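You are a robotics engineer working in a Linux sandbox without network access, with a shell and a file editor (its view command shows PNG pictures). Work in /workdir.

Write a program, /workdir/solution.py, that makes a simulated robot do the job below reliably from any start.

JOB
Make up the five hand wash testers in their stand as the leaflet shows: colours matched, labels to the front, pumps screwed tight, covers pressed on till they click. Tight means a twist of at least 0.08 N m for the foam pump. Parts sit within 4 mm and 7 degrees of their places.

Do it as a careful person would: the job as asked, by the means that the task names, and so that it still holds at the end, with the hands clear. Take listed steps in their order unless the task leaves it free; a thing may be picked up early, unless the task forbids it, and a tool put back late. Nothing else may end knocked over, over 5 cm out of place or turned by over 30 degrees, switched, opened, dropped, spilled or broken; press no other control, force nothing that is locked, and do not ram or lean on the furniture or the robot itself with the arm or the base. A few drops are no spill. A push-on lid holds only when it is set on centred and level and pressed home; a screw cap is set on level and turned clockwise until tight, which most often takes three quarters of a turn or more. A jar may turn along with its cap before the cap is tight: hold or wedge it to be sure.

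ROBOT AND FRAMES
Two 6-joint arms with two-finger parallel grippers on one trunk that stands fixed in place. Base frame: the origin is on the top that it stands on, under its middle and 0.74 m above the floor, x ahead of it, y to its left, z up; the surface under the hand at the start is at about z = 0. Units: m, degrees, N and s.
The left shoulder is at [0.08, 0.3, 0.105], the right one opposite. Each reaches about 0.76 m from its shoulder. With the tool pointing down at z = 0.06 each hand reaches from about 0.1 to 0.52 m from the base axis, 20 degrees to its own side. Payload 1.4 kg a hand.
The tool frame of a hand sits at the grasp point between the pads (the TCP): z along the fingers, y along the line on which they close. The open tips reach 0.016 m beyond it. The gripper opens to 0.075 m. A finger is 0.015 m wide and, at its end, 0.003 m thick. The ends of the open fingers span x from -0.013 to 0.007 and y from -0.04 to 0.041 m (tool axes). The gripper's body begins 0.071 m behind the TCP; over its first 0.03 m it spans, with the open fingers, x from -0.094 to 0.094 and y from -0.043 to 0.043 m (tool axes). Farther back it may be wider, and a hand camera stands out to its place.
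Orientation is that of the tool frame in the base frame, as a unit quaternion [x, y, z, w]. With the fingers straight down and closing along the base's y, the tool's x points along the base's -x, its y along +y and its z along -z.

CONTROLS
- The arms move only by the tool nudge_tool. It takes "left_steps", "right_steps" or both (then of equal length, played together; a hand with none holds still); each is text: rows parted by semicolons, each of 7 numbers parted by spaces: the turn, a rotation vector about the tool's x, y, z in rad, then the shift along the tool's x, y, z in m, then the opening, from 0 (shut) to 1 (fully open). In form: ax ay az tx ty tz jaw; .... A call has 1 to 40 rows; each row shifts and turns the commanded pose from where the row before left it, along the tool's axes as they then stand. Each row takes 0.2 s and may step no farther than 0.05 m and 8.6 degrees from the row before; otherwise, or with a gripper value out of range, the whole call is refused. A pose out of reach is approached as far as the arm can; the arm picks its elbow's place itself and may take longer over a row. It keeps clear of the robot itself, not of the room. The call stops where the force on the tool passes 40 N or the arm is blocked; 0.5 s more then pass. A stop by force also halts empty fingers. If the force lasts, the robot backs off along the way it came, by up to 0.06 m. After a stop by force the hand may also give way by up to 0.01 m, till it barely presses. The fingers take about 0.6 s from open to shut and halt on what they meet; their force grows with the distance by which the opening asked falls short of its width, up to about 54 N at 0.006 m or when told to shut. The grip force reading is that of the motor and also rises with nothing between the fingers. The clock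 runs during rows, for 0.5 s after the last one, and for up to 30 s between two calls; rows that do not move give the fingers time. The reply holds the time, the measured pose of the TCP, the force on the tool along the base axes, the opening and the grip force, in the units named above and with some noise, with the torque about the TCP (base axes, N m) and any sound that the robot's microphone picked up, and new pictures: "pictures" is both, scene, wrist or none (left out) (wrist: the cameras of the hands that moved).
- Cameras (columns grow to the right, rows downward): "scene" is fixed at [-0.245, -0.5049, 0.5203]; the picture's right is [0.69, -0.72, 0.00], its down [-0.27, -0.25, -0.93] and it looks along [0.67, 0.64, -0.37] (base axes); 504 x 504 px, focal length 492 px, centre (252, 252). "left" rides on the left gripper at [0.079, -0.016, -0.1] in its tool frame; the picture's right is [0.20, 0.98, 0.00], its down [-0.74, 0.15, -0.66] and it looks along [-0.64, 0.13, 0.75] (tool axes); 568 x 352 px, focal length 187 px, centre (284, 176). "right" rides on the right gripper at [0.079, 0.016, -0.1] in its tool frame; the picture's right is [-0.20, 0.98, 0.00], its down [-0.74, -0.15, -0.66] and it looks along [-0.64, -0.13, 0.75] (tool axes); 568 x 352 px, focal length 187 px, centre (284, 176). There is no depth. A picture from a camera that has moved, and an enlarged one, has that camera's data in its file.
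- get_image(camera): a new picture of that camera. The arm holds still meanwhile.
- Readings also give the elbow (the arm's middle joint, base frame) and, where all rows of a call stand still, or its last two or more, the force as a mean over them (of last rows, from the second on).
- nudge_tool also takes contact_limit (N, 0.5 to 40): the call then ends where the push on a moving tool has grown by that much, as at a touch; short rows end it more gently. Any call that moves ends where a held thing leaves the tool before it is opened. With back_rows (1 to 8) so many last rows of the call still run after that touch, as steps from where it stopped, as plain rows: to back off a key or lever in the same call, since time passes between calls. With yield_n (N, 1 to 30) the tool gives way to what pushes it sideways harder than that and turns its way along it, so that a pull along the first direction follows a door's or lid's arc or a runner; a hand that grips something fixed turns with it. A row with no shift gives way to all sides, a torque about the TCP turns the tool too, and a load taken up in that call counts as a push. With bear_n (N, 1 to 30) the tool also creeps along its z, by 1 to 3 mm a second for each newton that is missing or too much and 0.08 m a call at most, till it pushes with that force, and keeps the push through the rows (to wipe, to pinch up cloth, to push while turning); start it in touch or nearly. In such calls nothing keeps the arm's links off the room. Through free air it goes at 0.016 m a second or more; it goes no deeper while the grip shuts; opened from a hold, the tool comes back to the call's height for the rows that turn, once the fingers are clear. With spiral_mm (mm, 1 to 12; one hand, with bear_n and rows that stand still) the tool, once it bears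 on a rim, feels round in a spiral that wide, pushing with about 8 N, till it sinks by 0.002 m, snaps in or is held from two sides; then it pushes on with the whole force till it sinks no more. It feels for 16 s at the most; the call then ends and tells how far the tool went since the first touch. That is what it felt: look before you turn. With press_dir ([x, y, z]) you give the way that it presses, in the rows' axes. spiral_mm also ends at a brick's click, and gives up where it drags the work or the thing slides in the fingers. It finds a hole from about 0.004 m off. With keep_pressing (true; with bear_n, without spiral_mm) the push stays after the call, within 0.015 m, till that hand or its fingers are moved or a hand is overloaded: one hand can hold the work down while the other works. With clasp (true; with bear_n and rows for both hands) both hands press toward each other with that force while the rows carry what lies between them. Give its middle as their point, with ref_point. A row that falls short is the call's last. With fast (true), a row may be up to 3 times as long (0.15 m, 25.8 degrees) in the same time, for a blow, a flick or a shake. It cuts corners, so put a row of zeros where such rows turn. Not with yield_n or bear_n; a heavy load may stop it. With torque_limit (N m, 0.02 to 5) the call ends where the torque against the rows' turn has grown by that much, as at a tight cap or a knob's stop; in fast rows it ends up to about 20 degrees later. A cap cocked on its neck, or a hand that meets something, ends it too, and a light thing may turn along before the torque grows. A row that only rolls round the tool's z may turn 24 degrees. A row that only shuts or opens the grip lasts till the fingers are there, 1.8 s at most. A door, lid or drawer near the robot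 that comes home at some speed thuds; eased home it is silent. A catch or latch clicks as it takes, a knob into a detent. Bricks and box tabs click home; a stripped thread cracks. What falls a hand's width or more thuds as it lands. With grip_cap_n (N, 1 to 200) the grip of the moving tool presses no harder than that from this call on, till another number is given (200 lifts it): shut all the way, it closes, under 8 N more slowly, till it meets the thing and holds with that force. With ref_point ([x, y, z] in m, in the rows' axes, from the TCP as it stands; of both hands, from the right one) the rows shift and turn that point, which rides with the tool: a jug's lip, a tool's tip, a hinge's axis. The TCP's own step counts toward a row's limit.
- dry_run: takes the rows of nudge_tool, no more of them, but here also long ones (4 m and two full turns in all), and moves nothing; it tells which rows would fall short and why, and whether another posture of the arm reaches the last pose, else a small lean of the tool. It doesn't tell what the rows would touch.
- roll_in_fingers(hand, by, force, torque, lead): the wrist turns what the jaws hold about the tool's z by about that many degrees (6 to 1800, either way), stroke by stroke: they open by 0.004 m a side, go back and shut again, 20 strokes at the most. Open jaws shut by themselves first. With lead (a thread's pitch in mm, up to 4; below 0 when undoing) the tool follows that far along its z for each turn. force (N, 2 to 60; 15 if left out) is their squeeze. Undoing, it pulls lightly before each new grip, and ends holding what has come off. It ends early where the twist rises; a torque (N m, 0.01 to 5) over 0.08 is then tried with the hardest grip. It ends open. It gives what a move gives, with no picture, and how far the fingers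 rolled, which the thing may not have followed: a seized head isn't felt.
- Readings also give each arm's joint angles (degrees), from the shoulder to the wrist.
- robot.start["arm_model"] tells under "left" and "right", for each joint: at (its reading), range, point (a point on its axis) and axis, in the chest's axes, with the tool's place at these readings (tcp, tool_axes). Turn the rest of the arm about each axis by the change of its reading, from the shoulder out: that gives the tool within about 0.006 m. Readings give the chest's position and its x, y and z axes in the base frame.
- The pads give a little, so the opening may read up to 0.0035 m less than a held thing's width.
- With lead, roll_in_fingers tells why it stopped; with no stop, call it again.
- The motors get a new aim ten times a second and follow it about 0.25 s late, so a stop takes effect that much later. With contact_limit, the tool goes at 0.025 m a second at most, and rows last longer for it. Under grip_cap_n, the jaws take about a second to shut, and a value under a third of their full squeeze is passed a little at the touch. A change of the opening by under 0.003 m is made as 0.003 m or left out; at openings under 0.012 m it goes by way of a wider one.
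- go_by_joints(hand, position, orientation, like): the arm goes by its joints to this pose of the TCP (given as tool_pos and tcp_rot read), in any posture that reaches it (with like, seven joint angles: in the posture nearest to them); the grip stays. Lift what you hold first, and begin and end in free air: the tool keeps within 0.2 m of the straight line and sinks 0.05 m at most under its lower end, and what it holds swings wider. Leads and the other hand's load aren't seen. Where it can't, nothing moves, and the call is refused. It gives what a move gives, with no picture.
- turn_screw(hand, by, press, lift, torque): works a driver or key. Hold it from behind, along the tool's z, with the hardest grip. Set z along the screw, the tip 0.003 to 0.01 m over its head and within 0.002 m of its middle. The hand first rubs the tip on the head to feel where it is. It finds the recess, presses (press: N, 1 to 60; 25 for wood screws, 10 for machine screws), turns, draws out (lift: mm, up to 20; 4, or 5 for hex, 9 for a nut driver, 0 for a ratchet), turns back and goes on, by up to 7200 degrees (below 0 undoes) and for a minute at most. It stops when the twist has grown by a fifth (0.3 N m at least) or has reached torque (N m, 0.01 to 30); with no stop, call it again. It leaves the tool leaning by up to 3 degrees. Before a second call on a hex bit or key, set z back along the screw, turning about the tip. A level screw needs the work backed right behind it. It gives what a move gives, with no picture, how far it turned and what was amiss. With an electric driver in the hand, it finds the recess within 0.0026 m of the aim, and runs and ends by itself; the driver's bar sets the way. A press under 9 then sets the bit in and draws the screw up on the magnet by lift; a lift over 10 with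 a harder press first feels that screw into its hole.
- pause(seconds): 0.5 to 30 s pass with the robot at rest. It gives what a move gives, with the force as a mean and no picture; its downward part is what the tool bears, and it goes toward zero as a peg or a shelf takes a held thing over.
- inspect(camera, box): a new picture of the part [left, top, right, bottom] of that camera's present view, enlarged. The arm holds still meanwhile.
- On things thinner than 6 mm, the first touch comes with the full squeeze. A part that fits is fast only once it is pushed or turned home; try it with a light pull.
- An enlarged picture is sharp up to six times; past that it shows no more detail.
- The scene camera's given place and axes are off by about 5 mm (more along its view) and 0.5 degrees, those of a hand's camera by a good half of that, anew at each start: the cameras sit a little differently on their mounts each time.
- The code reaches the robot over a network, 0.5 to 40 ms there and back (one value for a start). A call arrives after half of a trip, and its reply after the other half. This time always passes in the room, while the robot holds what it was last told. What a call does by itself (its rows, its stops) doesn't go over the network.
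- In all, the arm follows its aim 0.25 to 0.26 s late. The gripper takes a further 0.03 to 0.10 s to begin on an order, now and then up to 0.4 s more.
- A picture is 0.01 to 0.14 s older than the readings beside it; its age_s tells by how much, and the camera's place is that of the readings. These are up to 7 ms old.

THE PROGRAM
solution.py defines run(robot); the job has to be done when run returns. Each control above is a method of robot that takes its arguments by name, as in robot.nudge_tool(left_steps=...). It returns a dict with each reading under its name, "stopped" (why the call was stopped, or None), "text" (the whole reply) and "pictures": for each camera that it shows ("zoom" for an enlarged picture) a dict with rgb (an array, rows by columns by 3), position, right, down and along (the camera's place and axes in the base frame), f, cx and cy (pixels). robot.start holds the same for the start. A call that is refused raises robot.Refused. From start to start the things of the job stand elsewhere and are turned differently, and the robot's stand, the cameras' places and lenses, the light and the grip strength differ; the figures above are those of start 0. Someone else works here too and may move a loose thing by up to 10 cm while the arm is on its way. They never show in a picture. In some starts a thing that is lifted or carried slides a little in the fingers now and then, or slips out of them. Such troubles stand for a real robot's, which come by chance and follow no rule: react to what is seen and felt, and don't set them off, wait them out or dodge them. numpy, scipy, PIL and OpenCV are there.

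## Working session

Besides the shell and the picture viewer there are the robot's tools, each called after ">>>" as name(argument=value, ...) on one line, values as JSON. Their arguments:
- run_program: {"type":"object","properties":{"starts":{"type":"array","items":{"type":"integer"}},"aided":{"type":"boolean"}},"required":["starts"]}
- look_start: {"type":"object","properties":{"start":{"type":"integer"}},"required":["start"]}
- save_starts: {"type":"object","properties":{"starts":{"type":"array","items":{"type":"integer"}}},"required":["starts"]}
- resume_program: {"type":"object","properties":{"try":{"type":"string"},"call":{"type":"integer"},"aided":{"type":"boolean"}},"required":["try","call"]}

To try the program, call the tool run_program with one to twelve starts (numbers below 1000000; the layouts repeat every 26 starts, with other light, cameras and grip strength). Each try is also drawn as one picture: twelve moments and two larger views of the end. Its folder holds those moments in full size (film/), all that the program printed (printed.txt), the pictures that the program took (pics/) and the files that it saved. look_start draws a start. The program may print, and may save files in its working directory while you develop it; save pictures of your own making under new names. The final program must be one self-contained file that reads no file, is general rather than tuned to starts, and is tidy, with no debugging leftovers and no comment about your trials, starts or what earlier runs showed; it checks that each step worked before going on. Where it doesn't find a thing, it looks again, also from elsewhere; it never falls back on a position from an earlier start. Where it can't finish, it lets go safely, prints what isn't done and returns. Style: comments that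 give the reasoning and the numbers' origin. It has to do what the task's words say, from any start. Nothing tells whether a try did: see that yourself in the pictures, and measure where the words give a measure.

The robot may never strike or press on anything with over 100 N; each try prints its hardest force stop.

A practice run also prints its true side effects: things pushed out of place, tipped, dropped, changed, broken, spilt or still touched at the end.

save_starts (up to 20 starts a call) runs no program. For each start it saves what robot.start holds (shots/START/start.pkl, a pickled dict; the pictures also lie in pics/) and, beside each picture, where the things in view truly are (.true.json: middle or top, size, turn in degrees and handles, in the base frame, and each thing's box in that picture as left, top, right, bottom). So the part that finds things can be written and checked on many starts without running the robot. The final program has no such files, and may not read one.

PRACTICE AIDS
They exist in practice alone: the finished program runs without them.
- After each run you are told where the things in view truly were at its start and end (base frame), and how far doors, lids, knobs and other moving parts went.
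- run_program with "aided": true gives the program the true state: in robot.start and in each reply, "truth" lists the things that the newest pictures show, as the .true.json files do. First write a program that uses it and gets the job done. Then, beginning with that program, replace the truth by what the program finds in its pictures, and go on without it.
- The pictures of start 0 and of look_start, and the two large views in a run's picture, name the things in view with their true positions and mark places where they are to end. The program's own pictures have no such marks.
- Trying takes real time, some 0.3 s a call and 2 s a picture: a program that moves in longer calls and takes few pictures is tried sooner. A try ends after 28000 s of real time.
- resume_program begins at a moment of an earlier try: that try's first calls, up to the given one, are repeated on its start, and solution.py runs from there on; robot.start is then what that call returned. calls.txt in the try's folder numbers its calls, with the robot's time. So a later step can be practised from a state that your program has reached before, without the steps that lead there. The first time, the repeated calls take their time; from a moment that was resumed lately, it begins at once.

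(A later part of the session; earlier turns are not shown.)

View /workdir/dev/m.png

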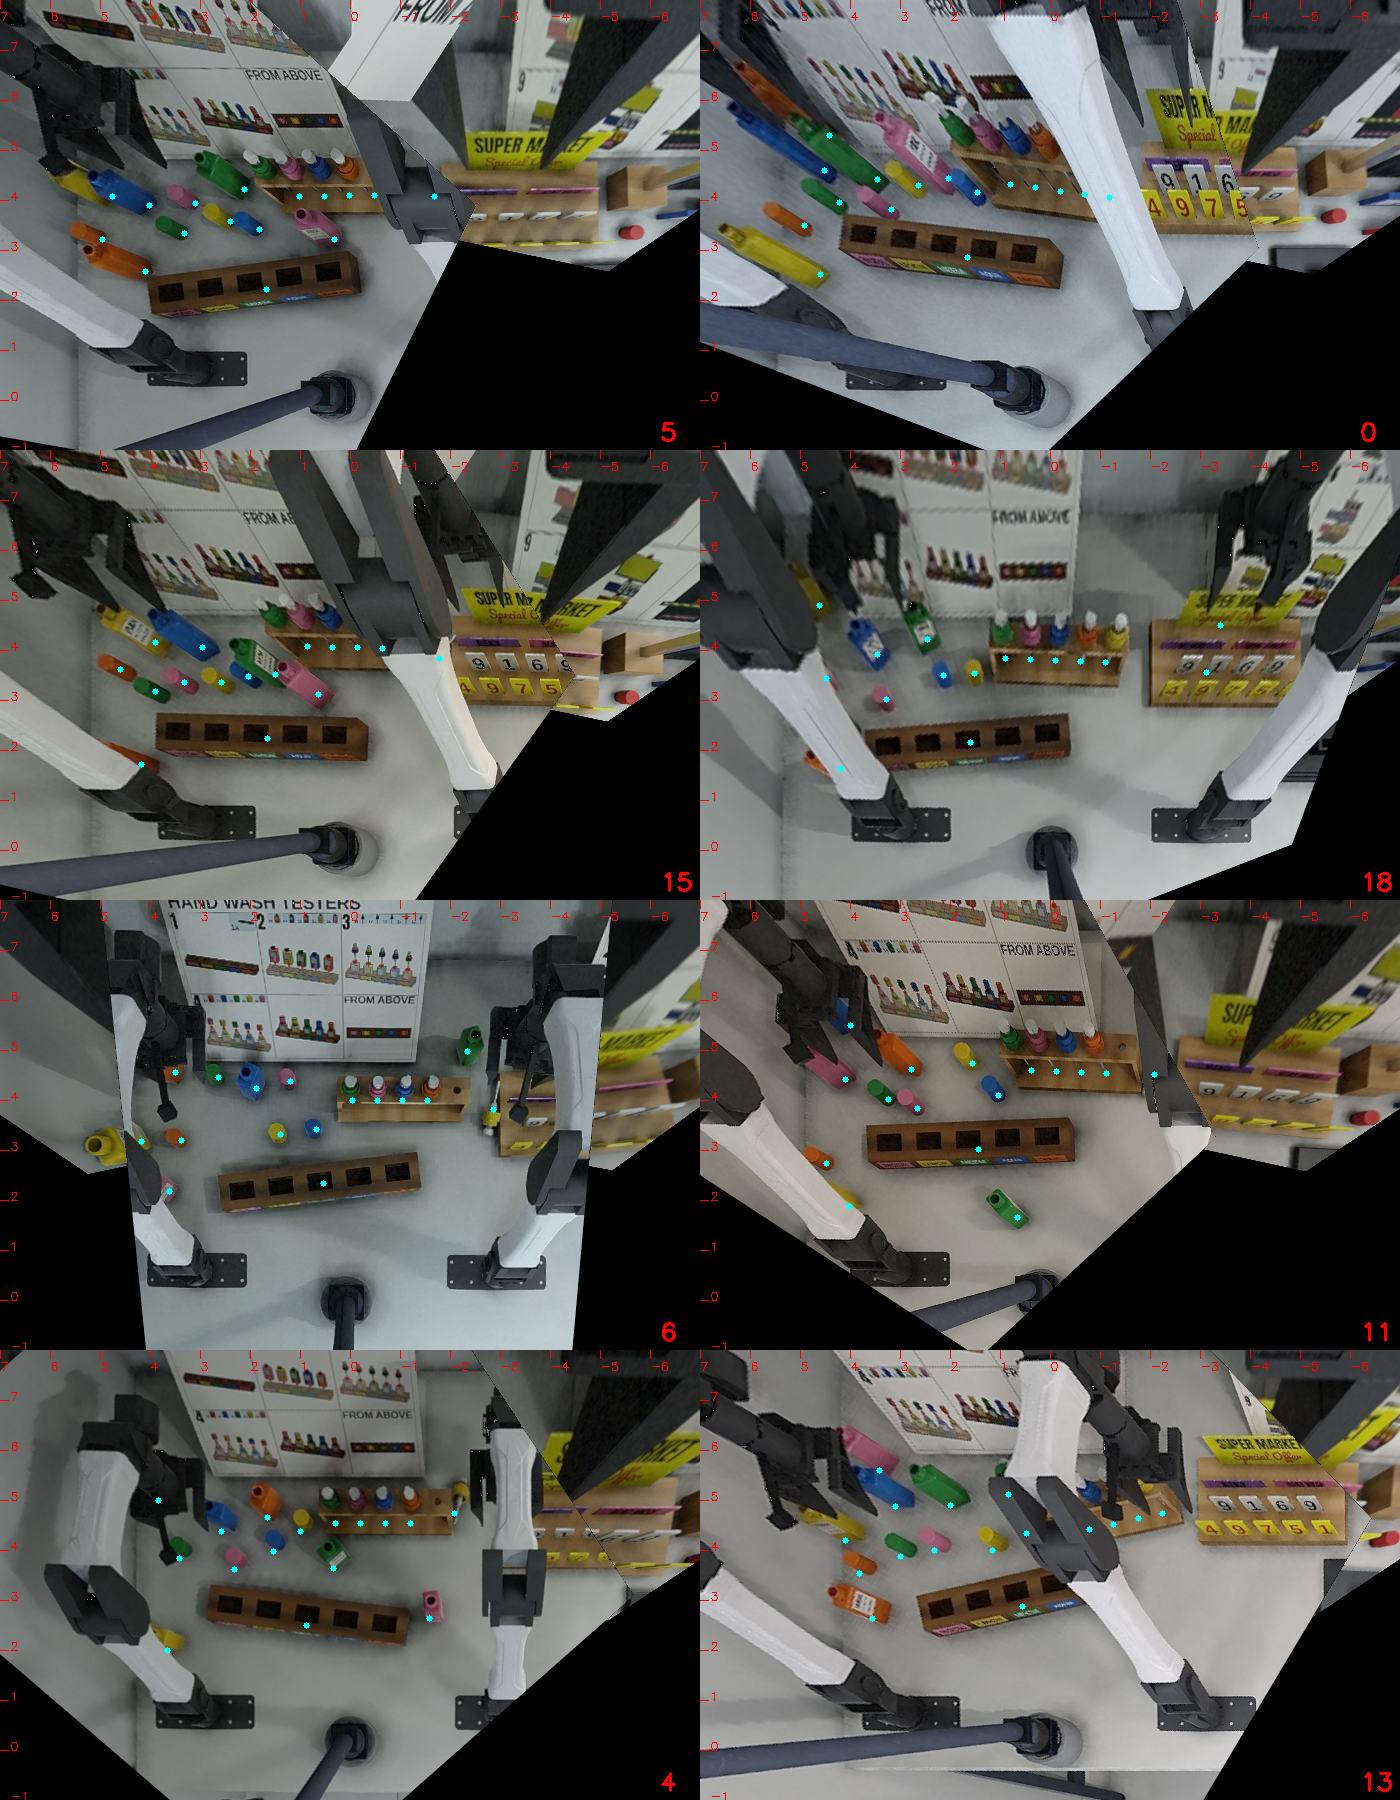

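```bash
cd /workdir && ls && wc -l src/* dev/* && cat src/10_geom.py src/20_shapes.py
```

```text
dev
pics
runs
shots
solution.py
src
start0
      95 src/10_geom.py
      52 src/20_shapes.py
     161 src/30_picture.py
      76 src/40_chain.py
      70 dev/ba.py
      27 dev/col.py
      36 dev/kin.py
      13 dev/lay.py
   12128 dev/m.png
    3302 dev/m2.png
       7 dev/m2.py
      11 dev/m3.py
      18 dev/m4.py
      22 dev/meas.py
      11 dev/mm.py
      10 dev/mont.py
   52640 dev/t1.pkl
      22 dev/t1.py
     786 dev/t2.pkl
      65 dev/t2.py
      30 dev/t3.py
      27 dev/t4.py
      20 dev/t5.py
      15 dev/t6.py
      11 dev/t7.py
      56 dev/x0.py
      41 dev/x1.py
   69752 total
import math

import cv2
import numpy as np
from scipy.spatial import ConvexHull

MM = 0.001
DEG = math.pi / 180
UP = np.array([0.0, 0.0, 1.0])


class Trouble(Exception):
    """A step did not work out; the text says what was seen or felt."""


# ---------------------------------------------------------------- poses

def rot(vector):
    return cv2.Rodrigues(np.asarray(vector, float))[0]


def rotvec(R):
    """The rotation vector of R; the sine form keeps very small turns exact."""
    v = np.array([R[2, 1] - R[1, 2], R[0, 2] - R[2, 0], R[1, 0] - R[0, 1]]) / 2
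    s, c = np.linalg.norm(v), (np.trace(R) - 1) / 2
    if c < -0.9:
        return cv2.Rodrigues(np.ascontiguousarray(R))[0].ravel()
    return v * (math.atan2(s, c) / s) if s > 1e-9 else v


def pose(p=(0, 0, 0), R=None):
    T = np.eye(4)
    T[:3, 3] = p
    if R is not None:
        T[:3, :3] = R
    return T


def standing(x, y, z=0.0, yaw=0.0):
    return pose((x, y, z), rot(UP * yaw))


def inverse(T):
    return pose(-T[:3, :3].T @ T[:3, 3], T[:3, :3].T)


def place(T, points):
    return np.asarray(points) @ T[:3, :3].T + T[:3, 3]


def shifted(T, by):
    return pose(T[:3, 3] + by, T[:3, :3])


def twisted(T, twist):
    """T after a shift (first three) and a turn (last three) along its own axes."""
    return T @ pose(twist[:3], rot(twist[3:]))


def gap(A, B):
    """Shift and turn, along the base axes, that lead from A to B."""
    return np.r_[B[:3, 3] - A[:3, 3], rotvec(B[:3, :3] @ A[:3, :3].T)]


def moved(T, step):
    """T after a shift and turn along the base axes: undoes gap()."""
    return pose(T[:3, 3] + step[:3], rot(step[3:]) @ T[:3, :3])


def own_axes(T):
    """Maps a small motion along T's own axes to (shift at the base origin, turn)."""
    R, M = T[:3, :3], np.zeros((6, 6))
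    M[:3, :3] = M[3:, 3:] = R
    M[:3, 3:] = np.cross(T[:3, 3], R.T).T
    return M


def yaw_of(T):
    return math.atan2(T[1, 0], T[0, 0])


def lean_of(T):
    return math.acos(np.clip(T[2, 2], -1, 1))


def wrap(angle):
    return (angle + math.pi) % (2 * math.pi) - math.pi


def unit(v):
    return v / np.linalg.norm(v)


def size(v):
    return float(np.linalg.norm(v))
# ---------------------------------------------------------------- shapes
# Sizes in mm, measured in enlarged pictures. Each thing's frame is at the middle of its foot.

COLOURS = ("pink", "yellow", "green", "blue", "orange")


def ring(z, half_x, half_y=None, corner=None, n=8):
    """Points round a rounded rectangle, or a circle if only a radius is given."""
    half_y = half_x if half_y is None else half_y
    corner = half_x if corner is None else corner
    a = (np.arange(4 * n) + 0.5) * math.pi / (2 * n)
    c, s = np.cos(a), np.sin(a)
    x = np.sign(c) * (half_x - corner) + corner * c
    y = np.sign(s) * (half_y - corner) + corner * s
    return np.c_[x, y, np.full(4 * n, z)] * MM


class Solid:
    """A convex piece. Its corners give its outline, its faces tell what it hides."""

    def __init__(self, look, corners, coarse=None):
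        self.look, self.corners = look, corners
        faces = ConvexHull(corners if coarse is None else coarse).equations
        self.faces = faces[np.unique(np.round(faces, 4), axis=0, return_index=True)[1]]

    def hides(self, eye, points, margin):
        """Which lines of sight from eye to points pass through the piece grown by margin."""
        normals = self.faces[:, :3]
        at_eye = normals @ eye + self.faces[:, 3] - margin
        rate = (points - eye) @ normals.T
        cross = -at_eye / np.where(np.abs(rate) < 1e-12, 1e-12, rate)
        enter = np.where(rate < 0, cross, 0).max(1)
        leave = np.where(rate >= 0, cross, np.inf).min(1)
        return (enter < leave) & (enter < 1), enter < leave


def turned(look, *rings):
    return Solid(look, np.vstack([ring(*r) for r in rings]), np.vstack([ring(*r, n=4) for r in rings]))


def block(look, x, y, z):
    return Solid(look, np.array([(a, b, c) for a in x for b in y for c in z]) * MM)


class Shape:
    """Convex pieces, and the rims of holes, which look darker inside."""

    def __init__(self, solids, rims=()):
        self.solids, self.rims = solids, rims
        self.corners = np.vstack([s.corners for s in solids])
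        self.middle = (self.corners.min(0) + self.corners.max(0)) / 2
        self.radius = np.linalg.norm(self.corners - self.middle, axis=1).max()
```

```bash
cd /workdir && cat src/30_picture.py src/40_chain.py
```

```text
# ---------------------------------------------------------------- pictures

# Hue (degrees) and saturation of each paint and of the wood, with the grey top made neutral.
PAINT = {"pink": (-32, -2, 0.27, 0.85), "yellow": (41, 54, 0.62, 1.2), "green": (105, 150, 0.38, 1.2),
         "blue": (207, 232, 0.52, 1.2), "orange": (3, 23.5, 0.81, 1.2), "wood": (17, 39, 0.30, 0.83)}


def hue_and_saturation(rgb):
    hsv = cv2.cvtColor(np.ascontiguousarray(rgb, np.float32), cv2.COLOR_RGB2HSV)
    # Grain makes near-black pixels look colourful, so their saturation is faded out.
    return (hsv[..., 0] + 60) % 360 - 60, hsv[..., 1] * np.clip((hsv[..., 2] - 6) / 10, 0, 1)


def paint_share(hue, saturation, look):
    """0 to 1: how well each pixel matches a paint."""
    low, high, pale, deep = PAINT[look]
    by_hue = np.minimum(hue - low, high - hue) / 4 + 0.5
    by_saturation = np.minimum(saturation - pale, deep - saturation) / 0.1 + 0.5
    return np.clip(by_hue, 0, 1) * np.clip(by_saturation, 0, 1)


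def grey_balance(rgb):
    """The colour cast, from the nearly grey pixels: top and walls fill most of a whole picture."""
    pixels = rgb[::3, ::3].reshape(-1, 3).astype(np.float32)
    top = pixels.max(1)
    grey = pixels[(top > 45) & (top < 245) & (top - pixels.min(1) < 0.3 * top)]
    return np.median(grey / grey.mean(1, keepdims=True), 0)


class Picture:
    """A picture with its lens. `frame` is where the camera is now believed to have been."""

    def __init__(self, data, camera, balance):
        self.camera, self.f = camera, data["f"]
        self.centre = np.array([data["cx"], data["cy"]]) - 0.5
        self.rgb = cv2.GaussianBlur(data["rgb"].astype(np.float32) / balance, (0, 0), 0.7)
        self.extent = np.array(self.rgb.shape[1::-1])
        axes = rot(rotvec(np.array([data["right"], data["down"], data["along"]], float).T))
        self.frame = self.told = pose(data["position"], axes)

    def project(self, points):
        """Pixels and depths of points given in the base frame."""
        local = (points - self.frame[:3, 3]) @ self.frame[:3, :3]
        depth = local[..., 2]
        return local[..., :2] / np.maximum(depth, 1e-3)[..., None] * self.f + self.centre, depth

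    def shows(self, pixels, depth, border=0):
        return (depth > 0.015) & (pixels >= border).all(-1) & (pixels <= self.extent - 1 - border).all(-1)

    def rays(self, pixels):
        flat = (np.asarray(pixels, float) - self.centre) / self.f
        return np.concatenate([flat, np.ones_like(flat[..., :1])], -1) @ self.frame[:3, :3].T

    def sample(self, pixels):
        pixels = pixels.astype(np.float32)
        return cv2.remap(self.rgb, pixels[..., 0], pixels[..., 1], cv2.INTER_LINEAR, borderMode=cv2.BORDER_REPLICATE)

    def find_edges(self, pixels, normals, look, reach):
        """How far along each outward normal the true edge lies (px), and how clear it is (0 to 1)."""
        band = 4
        steps = np.arange(-reach - band, reach + band + 1)
        lines = pixels[:, None] + steps[:, None] * normals[:, None]
        side = (normals[:, ::-1] * (1, -1))[:, None]
        profile = sum(self.sample(lines + k * side) for k in (-1, 0, 1)) / 3
        if look in PAINT:
            level = paint_share(*hue_and_saturation(profile), look)
        else:
            level = np.log(profile.mean(2) + 6) * (-1.6 if look == "dark" else 2.5)
        sums = np.cumsum(np.pad(level, ((0, 0), (1, 0))), 1)
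        at = np.arange(band, len(steps) - band)
        contrast = ((sums[:, at] - sums[:, at - band]) - (sums[:, at + band + 1] - sums[:, at + 1])) / band
        if look == "white":
            contrast = np.abs(contrast)
        # Of several edges the nearer one is likelier.
        nearness = 1 - 0.5 * (steps[at] / (reach + 1)) ** 2
        best = at[np.argmax(np.tanh(contrast) * nearness, 1)]
        rows = np.arange(len(pixels))
        clear = np.clip(contrast[rows, best - band], 0, 1)
        # A paint's share flips off-centre in a blurred edge; the steepest colour change does not.
        slope = np.zeros(level.shape)
        slope[:, 1:-1] = np.linalg.norm(profile[:, 2:] - profile[:, :-2], axis=2)
        near = best[:, None] + np.arange(-2, 3)
        peak = near[rows, np.argmax(slope[rows[:, None], near], 1)]
        a, b, c = (slope[rows, peak + k] for k in (-1, 0, 1))
        fraction = np.clip((a - c) / np.minimum(2 * (a - 2 * b + c), -1e-6), -0.5, 0.5)
        inside = self.shows(lines[rows, peak], np.ones(len(rows)), border=band)
        return steps[peak] + fraction, clear * inside


def along_loop(picture, loop, spacing):
    """Evenly spread points on a closed line in space, with their normals out of it in the picture."""
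    eye, axis = picture.frame[:3, 3], picture.frame[:3, 2]
    a, b = loop, np.roll(loop, -1, 0)
    da, db = (a - eye) @ axis, (b - eye) @ axis
    front = np.minimum(da, db) > 0.015
    pa, pb = picture.project(a)[0], picture.project(b)[0]
    length = np.linalg.norm(pb - pa, axis=1) * front
    ends = np.cumsum(length)
    marks = np.arange(spacing / 2, ends[-1], max(spacing, ends[-1] / 2000))
    k = np.searchsorted(ends, marks)
    share = 1 - (ends[k] - marks) / length[k]
    share = share * da[k] / (share * da[k] + (1 - share) * db[k])
    points = a[k] + share[:, None] * (b[k] - a[k])
    normals = ((pb - pa)[k] / length[k, None])[:, ::-1] * (1, -1)
    # Which way round the loop runs is judged in space, as part of it may lie behind the camera.
    if np.cross(a - loop.mean(0), b - loop.mean(0)).sum(0) @ (loop.mean(0) - eye) < 0:
        normals = -normals
    return points, normals


def outline_loop(eye, corners):
    """The corners of a convex piece that make its outline as seen from eye, in order."""
    rays = corners - eye
    rays /= np.linalg.norm(rays, axis=1, keepdims=True)
    axis = unit(rays.mean(0))
    u = unit(np.cross(axis, (0.6, 0.64, 0.48)))
    flat = np.c_[rays @ u, rays @ np.cross(axis, u)] / np.maximum(rays @ axis, 0.02)[:, None]
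    return corners[cv2.convexHull(flat.astype(np.float32) * 1000, returnPoints=False).ravel()]


def outline(picture, thing, others, spacing=5):
    """Visible edge points of a thing: a list of (look, points, normals), one for each piece."""
    eye, T = picture.frame[:3, 3], thing.frame
    loops = [(s.look, s, outline_loop(eye, place(T, s.corners))) for s in thing.shape.solids if s.look]
    if (eye - T[:3, 3]) @ T[:3, 2] > thing.shape.corners[:, 2].max():
        loops += [("dark", None, place(T, rim)) for rim in thing.shape.rims]
    found = []
    for look, solid, loop in loops:
        points, normals = along_loop(picture, loop, spacing)
        keep = picture.shows(*picture.project(points), border=3)
        points, normals = points[keep], normals[keep]
        if not len(points):
            continue
        look = thing.colour if look == "own" else look
        keep = np.ones(len(points), bool)
        if solid is not None:
            own_eye, own_points = place(inverse(T), eye), place(inverse(T), points)
            for other in thing.shape.solids:
                if other is not solid:
                    before, in_line = other.hides(own_eye, own_points, 0.3 * MM)
                    keep &= ~(in_line if other.look == solid.look else before)
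        keep &= ~hidden(eye, points, [o for o in others if o is not thing])
        if keep.any():
            found.append((look, points[keep], normals[keep]))
    return found


def hidden(eye, points, things):
    """Which points lie behind one of the things."""
    result = np.zeros(len(points), bool)
    rays = points - eye
    rays /= np.linalg.norm(rays, axis=1, keepdims=True)
    for thing in things:
        to_middle = place(thing.frame, thing.shape.middle) - eye
        near = to_middle @ to_middle - np.maximum(rays @ to_middle, 0) ** 2 < (thing.shape.radius + thing.blur) ** 2
        if near.any():
            back = inverse(thing.frame)
            own_eye, own_points = place(back, eye), place(back, points[near])
            for solid in thing.shape.solids:
                result[near] |= solid.hides(own_eye, own_points, thing.blur)[0]
    return result
# ---------------------------------------------------------------- kinematics

REAL_JOINTS = [0, 1, 3, 4, 5, 6]    # the third of the seven readings is a dummy


def turns(axis, angles):
    """Rotation matrices about one axis for an array of angles."""
    K = np.cross(np.eye(3), axis)
    a = np.asarray(angles)[..., None, None]
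    return np.eye(3) + np.sin(a) * K + (1 - np.cos(a)) * (K @ K)


def spin(R, v):
    return (R @ np.asarray(v)[..., None])[..., 0]


def angle_about(axis, a, b):
    """The turn about axis that brings a in line with b."""
    return np.arctan2(np.cross(a, b) @ axis, (a * b).sum(-1) - (a @ axis) * (b @ axis))


class Chain:
    """One arm's geometry as the robot describes it. All methods take whole arrays of poses."""

    def __init__(self, model, chest):
        self.at = np.radians(model["at"])[REAL_JOINTS]
        self.low, self.high = np.radians(model["range"])[REAL_JOINTS].T
        self.points = np.array(model["point"])[REAL_JOINTS] + chest
        self.axes = np.array([unit(a) for a in np.array(model["axis"])[REAL_JOINTS]])
        self.home = pose(np.add(model["tcp"], chest), rot(rotvec(np.array(model["tool_axes"]).T)))
        # The last two axes cross in the plane of the arm, which allows a solution in closed form.
        self.wrist = self.points[5] + self.axes[5] * ((self.points[4] - self.points[5]) @ self.axes[5])

    def links(self, q):
        """How each link has moved from where the model shows it."""
        T = np.zeros(q.shape + (4, 4))
        for i in range(6):
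            R = turns(self.axes[i], q[..., i] - self.at[i])
            T[..., i, :3, :3], T[..., i, :3, 3], T[..., i, 3, 3] = R, self.points[i] - R @ self.points[i], 1
            if i:
                T[..., i, :, :] = T[..., i - 1, :, :] @ T[..., i, :, :]
        return T

    def forward(self, q):
        return self.links(q)[..., 5, :, :] @ self.home

    def screws(self, q, about=np.zeros(3)):
        """Shift of the point `about` and turn of the hand for a unit turn of each joint (6 by 6)."""
        T = self.links(q)
        axes = spin(T[:, :3, :3], self.axes)
        points = spin(T[:, :3, :3], self.points) + T[:, :3, 3]
        return np.vstack([np.cross(axes, about - points).T, axes.T])

    def solve(self, T):
        """Joint angles, elbow up, for tool poses; not a number where a pose is too far off."""
        (p1, p2, p3, p4, _, _), (a1, a2, _, _, a5, a6) = self.points, self.axes
        D = T @ inverse(self.home)
        wrist = D[..., :3, :3] @ self.wrist + D[..., :3, 3]
        t1 = angle_about(a1, self.wrist - p1, wrist - p1)
        back = turns(a1, -t1)
        R = back @ D[..., :3, :3]
        side, across = a2 @ a6, a2 @ np.cross(a5, a6)
        t5 = (np.arcsin(np.clip((R @ a6) @ a2, -1, 1)) - math.asin(side)) * np.sign(across)
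        R5 = turns(a5, t5)
        pitch = angle_about(a2, R5 @ a6, R @ a6)
        t6 = angle_about(a6, a2 @ R, a2 @ R5)
        reach = spin(back, wrist - p1) + p1 - turns(a2, pitch) @ (self.wrist - p4) - p2
        upper, fore = p3 - p2, p4 - p3
        bend = ((reach ** 2).sum(-1) - upper @ upper - fore @ fore) / (2 * size(upper) * size(fore))
        t3 = np.arccos(np.where(np.abs(bend) < 1, bend, np.nan)) - angle_about(a2, upper, fore)
        t2 = angle_about(a2, upper + turns(a2, t3) @ fore, reach)
        return self.at + np.stack([t1, t2, t3, wrap(pitch - t2 - t3), t5, t6], -1)

    def room(self, q):
        """How far the tightest joint is from its end; below 0 where there is no solution."""
        return np.nan_to_num(np.minimum(q - self.low, self.high - q).min(-1), nan=-1.0)
```

```bash
cd /workdir && cat dev/ba.py dev/x1.py dev/lay.py dev/meas.py; cat solution.py | head -80
```

```text
# offline bundle adjustment: free camera per picture, planar things, free dimensions
import sys,pickle,json,glob
for f in ('10_geom','20_shapes','30_picture'): exec(open(f'/workdir/src/{f}.py').read())
D0=dict(bx=23,by=16,bc=3,bsh=67,bsh2=71,bsi=3,bneck0=75,nr=11.5,bore=8.5,btop=87,bfoot=1.5,cr=15.7,ch=34,px=23.9,py=16.8,pitch=76,sx=195,sy=35,sh=34,
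        pr=16.6,pz0=57,pz1=73.5,tr=13.5,tz=82.5,hr=9,hz0=90,hz1=102)
def shapes(d):
    g=type('G',(),d)
    bottle=Shape([turned('own',(0,g.bx-g.bfoot,g.by-g.bfoot,g.bc-1),(2,g.bx,g.by,g.bc),(g.bsh,g.bx,g.by,g.bc),(g.bsh2,g.bx-g.bsi,g.by-g.bsi,g.bc-1),(g.bneck0,g.nr)),
                  turned('own',(g.bneck0-2,g.nr),(g.btop-1,g.nr),(g.btop,g.nr-.7))],[ring(g.btop,g.bore)])
    cover=Shape([turned('own',(0,g.cr),(g.ch-.7,g.cr),(g.ch,g.cr-.7))])
    stand=Shape([block('wood',(-g.sx,g.sx),(-g.sy,g.sy),(0,g.sh))],[np.array([(k*g.pitch+a*g.px,b*g.py,g.sh) for a,b in((1,1),(-1,1),(-1,-1),(1,-1))])*MM for k in range(-2,3)])
    pump=Shape([turned('own',(g.pz0,g.pr-.5),(g.pz0+1,g.pr),(g.pz1-1,g.pr),(g.pz1,g.pr-.7)),turned('own',(g.pz1-1,g.tr),(g.tz-1.5,g.tr),(g.tz,g.tr-1.2)),
        turned(None,(g.tz,5),(g.hz0,5)),turned('white',(g.hz0,g.hr),(g.hz1-1,g.hr),(g.hz1,g.hr-1))])
    return {'tester bottle':bottle,'pump cover':cover,'tester stand':stand,'foam pump':pump}
class Th:
    blur=0.001
def mkthings(truth,S):
    out=[]
    for t in truth:
        if t['name'] not in S or t['tilt']: continue
        o=Th();o.name=t['name'];o.shape=S[o.name];o.frame=standing(*t['centre'][:2],0.014 if o.name=='foam pump' else 0,t['yaw']*DEG);o.true=o.frame.copy();o.colour=None;out.append(o)
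    return out
def colour_things(things,pics):
    for o in things:
        if o.name=='tester stand': continue
        sc=np.zeros(5)
        for p in pics:
            X=place(o.frame,np.array([(0,0,z) for z in {'tester bottle':(.05,.06,.07),'pump cover':(.02,.025,.03),'foam pump':(.062,.066,.07)}[o.name]])); uv,d=p.project(X)
            if p.shows(uv,d).all():
                hs=hue_and_saturation(p.sample(uv[None])); sc+=[paint_share(*hs,c).sum() for c in COLOURS]
        o.colour=COLOURS[sc.argmax()] if sc.max()>1 else None
def jac(p,X,n):
    uv,d=p.project(X); R=p.frame[:3,:3]
    g=(np.c_[n*p.f,-((uv-p.centre)*n).sum(1)]/d[:,None])@R.T
    return uv,np.c_[g,np.cross(X,g)]
def finger_mask(p):
    return None
def edges(p,things,reach,rims=True):
    out=[]
    for k,o in enumerate(things):
        if o.colour is None and o.name!='tester stand': continue
        for look,X,n in outline(p,o,things+getattr(p,'extra',[])):
            if look=='dark' and not rims: continue
            uv,J=jac(p,X,n); r,c=p.find_edges(uv,n,look,reach)
            m=c>0.35
            if m.any(): out.append((k,look,X[m],n[m],r[m],c[m],J[m]))
    return out
def fitcam(p,things,sched):
    for reach in sched:
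        E=edges(p,things,reach,rims=reach<8)
        if not E: return 0
        J=-np.vstack([e[6] for e in E])@own_axes(p.frame); r=np.hstack([e[4] for e in E]); x=np.zeros(6)
        for it in range(5):
            w=1/(1+((r-J@x)/max(0.5,reach/6*(2 if it==0 else 1)))**2)
            x=np.linalg.solve((J.T*w)@J+np.diag([1/.003**2]*3+[1/.02**2]*3),(J.T*w)@r)
        p.frame=twisted(p.frame,x)
    p.res=r-J@x; return (np.abs(p.res)<1).sum()
def draw(p,things,sc=1):
    im=cv2.resize((255*(np.clip(p.rgb,0,255)/255)**.7).astype(np.uint8)[:,:,::-1],None,fx=sc,fy=sc,interpolation=cv2.INTER_CUBIC)
    for o in things:
        for look,X,n in outline(p,o,things,spacing=5/sc*1.5):
            for u in p.project(X)[0]: cv2.circle(im,tuple(np.round(((u+.5)*sc-.5)*16).astype(int)),10,(255,255,0),-1,16,4)
    return im
def fingers(T,w=0.075):
    out=[]
    for sg in (1,-1):
        o=Th();o.frame=T;o.blur=0.004
        o.shape=Shape([Solid(None,np.array([(x,sg*(w*500+y),z) for x,y,z in[(-10,0,16),(7,0,16),(-10,3,16),(7,3,16),(-30,0,-60),(30,0,-60),(-30,22,-60),(30,22,-60)]])*MM)]);out.append(o)
    o=Th();o.frame=T;o.blur=0.004;o.shape=Shape([block(None,(-45,45),(-50,50),(-120,-68))]);out.append(o)
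    return out
import pickle
def quat(v):
    v=unit(np.array(v,float)); s=size(v[:3]); return rot(v[:3]/s*2*math.atan2(s,v[3]))
class XArm:
    def __init__(s,robot,h):
        s.r=robot;s.h=h;st=robot.start;s.c=Chain(st['arm_model'][h],np.array(st['chest position'])); s.read(st); s.aim=s.q.copy(); s.jaw=1; s.log=[]
    def read(s,r):
        h=s.h; s.last=r; q=np.radians(r[h+'_joint angles'])[REAL_JOINTS]; T=pose(r[h+'_tool_pos'],quat(r[h+'_tcp_rot']))
        W=1/np.array([.1*MM]*3+[.06*DEG]*3); J=s.c.screws(q,T[:3,3])*W[:,None]
        s.q=q+np.linalg.solve(J.T@J+np.eye(6)/(.04*DEG)**2,J.T@(W*gap(s.c.forward(q),T))); s.T=T
        s.tau=s.c.screws(s.q,T[:3,3]).T@np.r_[r.get(h+'_mean force',r[h+'_contact_force']),r[h+'_ft_torque']]
    def play(s,Q,tag='',**kw):
        F=s.c.forward(np.array([s.aim]+list(Q))); rows=[]
        for A,B in zip(F,F[1:]):
            D=inverse(A)@B; rows.append(' '.join('%.6f'%v for v in np.r_[rotvec(D[:3,:3]),D[:3,3],s.jaw]))
        kw.setdefault('pictures','none'); q0=s.q; a0=s.aim
        s.read(s.r.nudge_tool(**{s.h+'_steps':';'.join(rows)},**kw)); s.aim=Q[-1]
        s.log.append(dict(tag=tag,q0=q0,a0=a0,Q=Q,q=s.q,tau=s.tau,text=s.last['text']))
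    def to(s,q,n): return [s.aim+(q-s.aim)*k/n for k in range(1,n+1)]
def run(robot):
    rng=np.random.default_rng(0); a=XArm(robot,'left'); dl=np.array([.25,.55,.57,.6,.4,.42])*DEG
    def at(p,az=-60): return pose(p,rot(UP*az*DEG)@np.diag([-1,1,-1.]))
    a.play(a.to(a.c.solve(at([.36,.29,.15],0)),3)); T0=at([.17,.05,.10])
    a.play(a.to(a.c.solve(shifted(T0,UP*.05)),14));a.play(a.to(a.c.solve(T0),4))
    for mode in ('plain','comp','comp_relax','dither'):
        for i in range(14):
            T=moved(T0,np.r_[rng.normal(0,2*MM,3),rng.normal(0,.3*DEG,3)]); q=a.c.solve(T); sg=np.sign(q-a.q)*(np.abs(q-a.q)>.04*DEG)
            if mode=='plain': Q=[q,q]
            if mode=='comp': Q=[q+sg*dl]*2
            if mode=='comp_relax': Q=[q+sg*dl]*3+[q]
            if mode=='dither': Q=[q+sg*dl*k+(sg==0)*dl*k for k in (2,-1.8,1.5,-1.3,1.1,-.9,.6,0)]
            a.play(Q,mode); a.log[-1]['goal']=q
    for i in range(12):
        q=a.c.solve(T0)+rng.normal(0,2*DEG,6); a.play([q]*5,'K')
    a.play(a.to(a.c.solve(at([.17,.05,.03])),4)); a.jaw=0; a.play([a.aim]*4)
    a.play(a.to(a.c.solve(at([.17,.05,.0])),6),'touch',contact_limit=5); a.play([a.aim]*4,'after')
    a.play([a.aim]*12,'bear',bear_n=15);a.play([a.aim]*4,'after')
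    for i in range(6): a.play(a.to(a.c.solve(shifted(a.c.forward(a.aim),-UP*.007)),2)+[a.c.solve(shifted(a.c.forward(a.aim),-UP*.007))]*2,'push')
    a.play([a.aim]*4,'after')
    a.play(a.to(a.c.solve(shifted(a.c.forward(a.aim),UP*.08)),4),'up');a.play([a.aim]*4,'after')
    pickle.dump((robot.start['arm_model'],a.log),open('log.pkl','wb'))
import json,glob,numpy as np
def truth(i):
    T={}
    for c in ['scene','left','right']:
        for t in json.load(open(f'/workdir/shots/{i}/pics/000_{c}.true.json'))['things']:
            T[(t['name'],tuple(t['centre']))]=t
    return list(T.values())
if __name__=='__main__':
  for i in range(28):
    T=truth(i)
    print('--',i)
    for n in sorted(set(t['name'] for t in T)):
        print('  ',n,' '.join(f"({t['centre'][0]:.3f},{t['centre'][1]:.3f},{t['centre'][2]:.3f},{t['yaw']:.0f}{',T%d'%t['tilt'] if t['tilt'] else ''})" for t in T if t['name']==n), set(tuple(t['size']) for t in T if t['name']==n))
import json,numpy as np,cv2
def load(f):
    p={k:(np.array(v) if isinstance(v,list) else v) for k,v in json.load(open(f+'.json')).items()}; p['rgb']=cv2.imread(f+'.png')[:,:,::-1]; return p
def rect(p,O,ex,ey,w,h,s=8000,gam=0.6):
    # plane view with mm grid ticks
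    ex=np.array(ex,float);ey=np.array(ey,float)
    U,V=np.meshgrid((np.arange(int(w*s))/s-w/2),(np.arange(int(h*s))/s-h/2))
    d=np.array(O)+U[...,None]*ex+V[...,None]*ey-p['position']; z=d@p['along']
    im=cv2.remap(np.ascontiguousarray(p['rgb']),(p['cx']-.5+p['f']*(d@p['right'])/z).astype('f4'),(p['cy']-.5+p['f']*(d@p['down'])/z).astype('f4'),cv2.INTER_CUBIC)
    im=(255*(im/255.)**gam).astype(np.uint8)[:,:,::-1].copy()
    for k in range(-100,101,5):
        x=int((k/1000+w/2)*s);y=int((k/1000+h/2)*s)
        cv2.line(im,(x,0),(x,12 if k%10 else 20),(0,0,255)); cv2.line(im,(0,y),(12 if k%10 else 20,y),(0,0,255))
        if k%10==0: cv2.putText(im,str(k),(x+2,30),0,.4,(0,0,255)); cv2.putText(im,str(k),(22,y),0,.4,(0,0,255))
    return im
if __name__=='__main__':
    d='runs/004_start6/pics/'
    a=np.radians(-83); ex=[np.cos(a),np.sin(a),0]; ey=[np.sin(a),-np.cos(a),0]
    i1=rect(load(d+'010_zoom'),np.array([.234,.054,.034])-.125*np.array(ex),ex,ey,.16,.09,gam=.45)
    p=load(d+'009_zoom'); a=np.radians(-10); ax=np.array([np.cos(a)*.961,np.sin(a)*.961,.276])
    i2=rect(p,[.382,-.286,.022],ax,[np.sin(a),-np.cos(a),0],.16,.06)
    cv2.imwrite('dev/m.png',np.vstack([i1,i2]))
import math

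import cv2
import numpy as np
from scipy.spatial import ConvexHull

MM = 0.001
DEG = math.pi / 180
UP = np.array([0.0, 0.0, 1.0])


class Trouble(Exception):
    """A step did not work out; the text says what was seen or felt."""


# ---------------------------------------------------------------- poses

def rot(vector):
    return cv2.Rodrigues(np.asarray(vector, float))[0]


def rotvec(R):
    """The rotation vector of R; the sine form keeps very small turns exact."""
    v = np.array([R[2, 1] - R[1, 2], R[0, 2] - R[2, 0], R[1, 0] - R[0, 1]]) / 2
    s, c = np.linalg.norm(v), (np.trace(R) - 1) / 2
    if c < -0.9:
        return cv2.Rodrigues(np.ascontiguousarray(R))[0].ravel()
    return v * (math.atan2(s, c) / s) if s > 1e-9 else v


def pose(p=(0, 0, 0), R=None):
    T = np.eye(4)
    T[:3, 3] = p
    if R is not None:
        T[:3, :3] = R
    return T


def standing(x, y, z=0.0, yaw=0.0):
    return pose((x, y, z), rot(UP * yaw))


def inverse(T):
    return pose(-T[:3, :3].T @ T[:3, 3], T[:3, :3].T)


def place(T, points):
    return np.asarray(points) @ T[:3, :3].T + T[:3, 3]


def shifted(T, by):
    return pose(T[:3, 3] + by, T[:3, :3])


def twisted(T, twist):
    """T after a shift (first three) and a turn (last three) along its own axes."""
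    return T @ pose(twist[:3], rot(twist[3:]))


def gap(A, B):
    """Shift and turn, along the base axes, that lead from A to B."""
    return np.r_[B[:3, 3] - A[:3, 3], rotvec(B[:3, :3] @ A[:3, :3].T)]


def moved(T, step):
    """T after a shift and turn along the base axes: undoes gap()."""
    return pose(T[:3, 3] + step[:3], rot(step[3:]) @ T[:3, :3])


def own_axes(T):
    """Maps a small motion along T's own axes to (shift at the base origin, turn)."""
    R, M = T[:3, :3], np.zeros((6, 6))
    M[:3, :3] = M[3:, 3:] = R
    M[:3, 3:] = np.cross(T[:3, 3], R.T).T
    return M


def yaw_of(T):
    return math.atan2(T[1, 0], T[0, 0])
```

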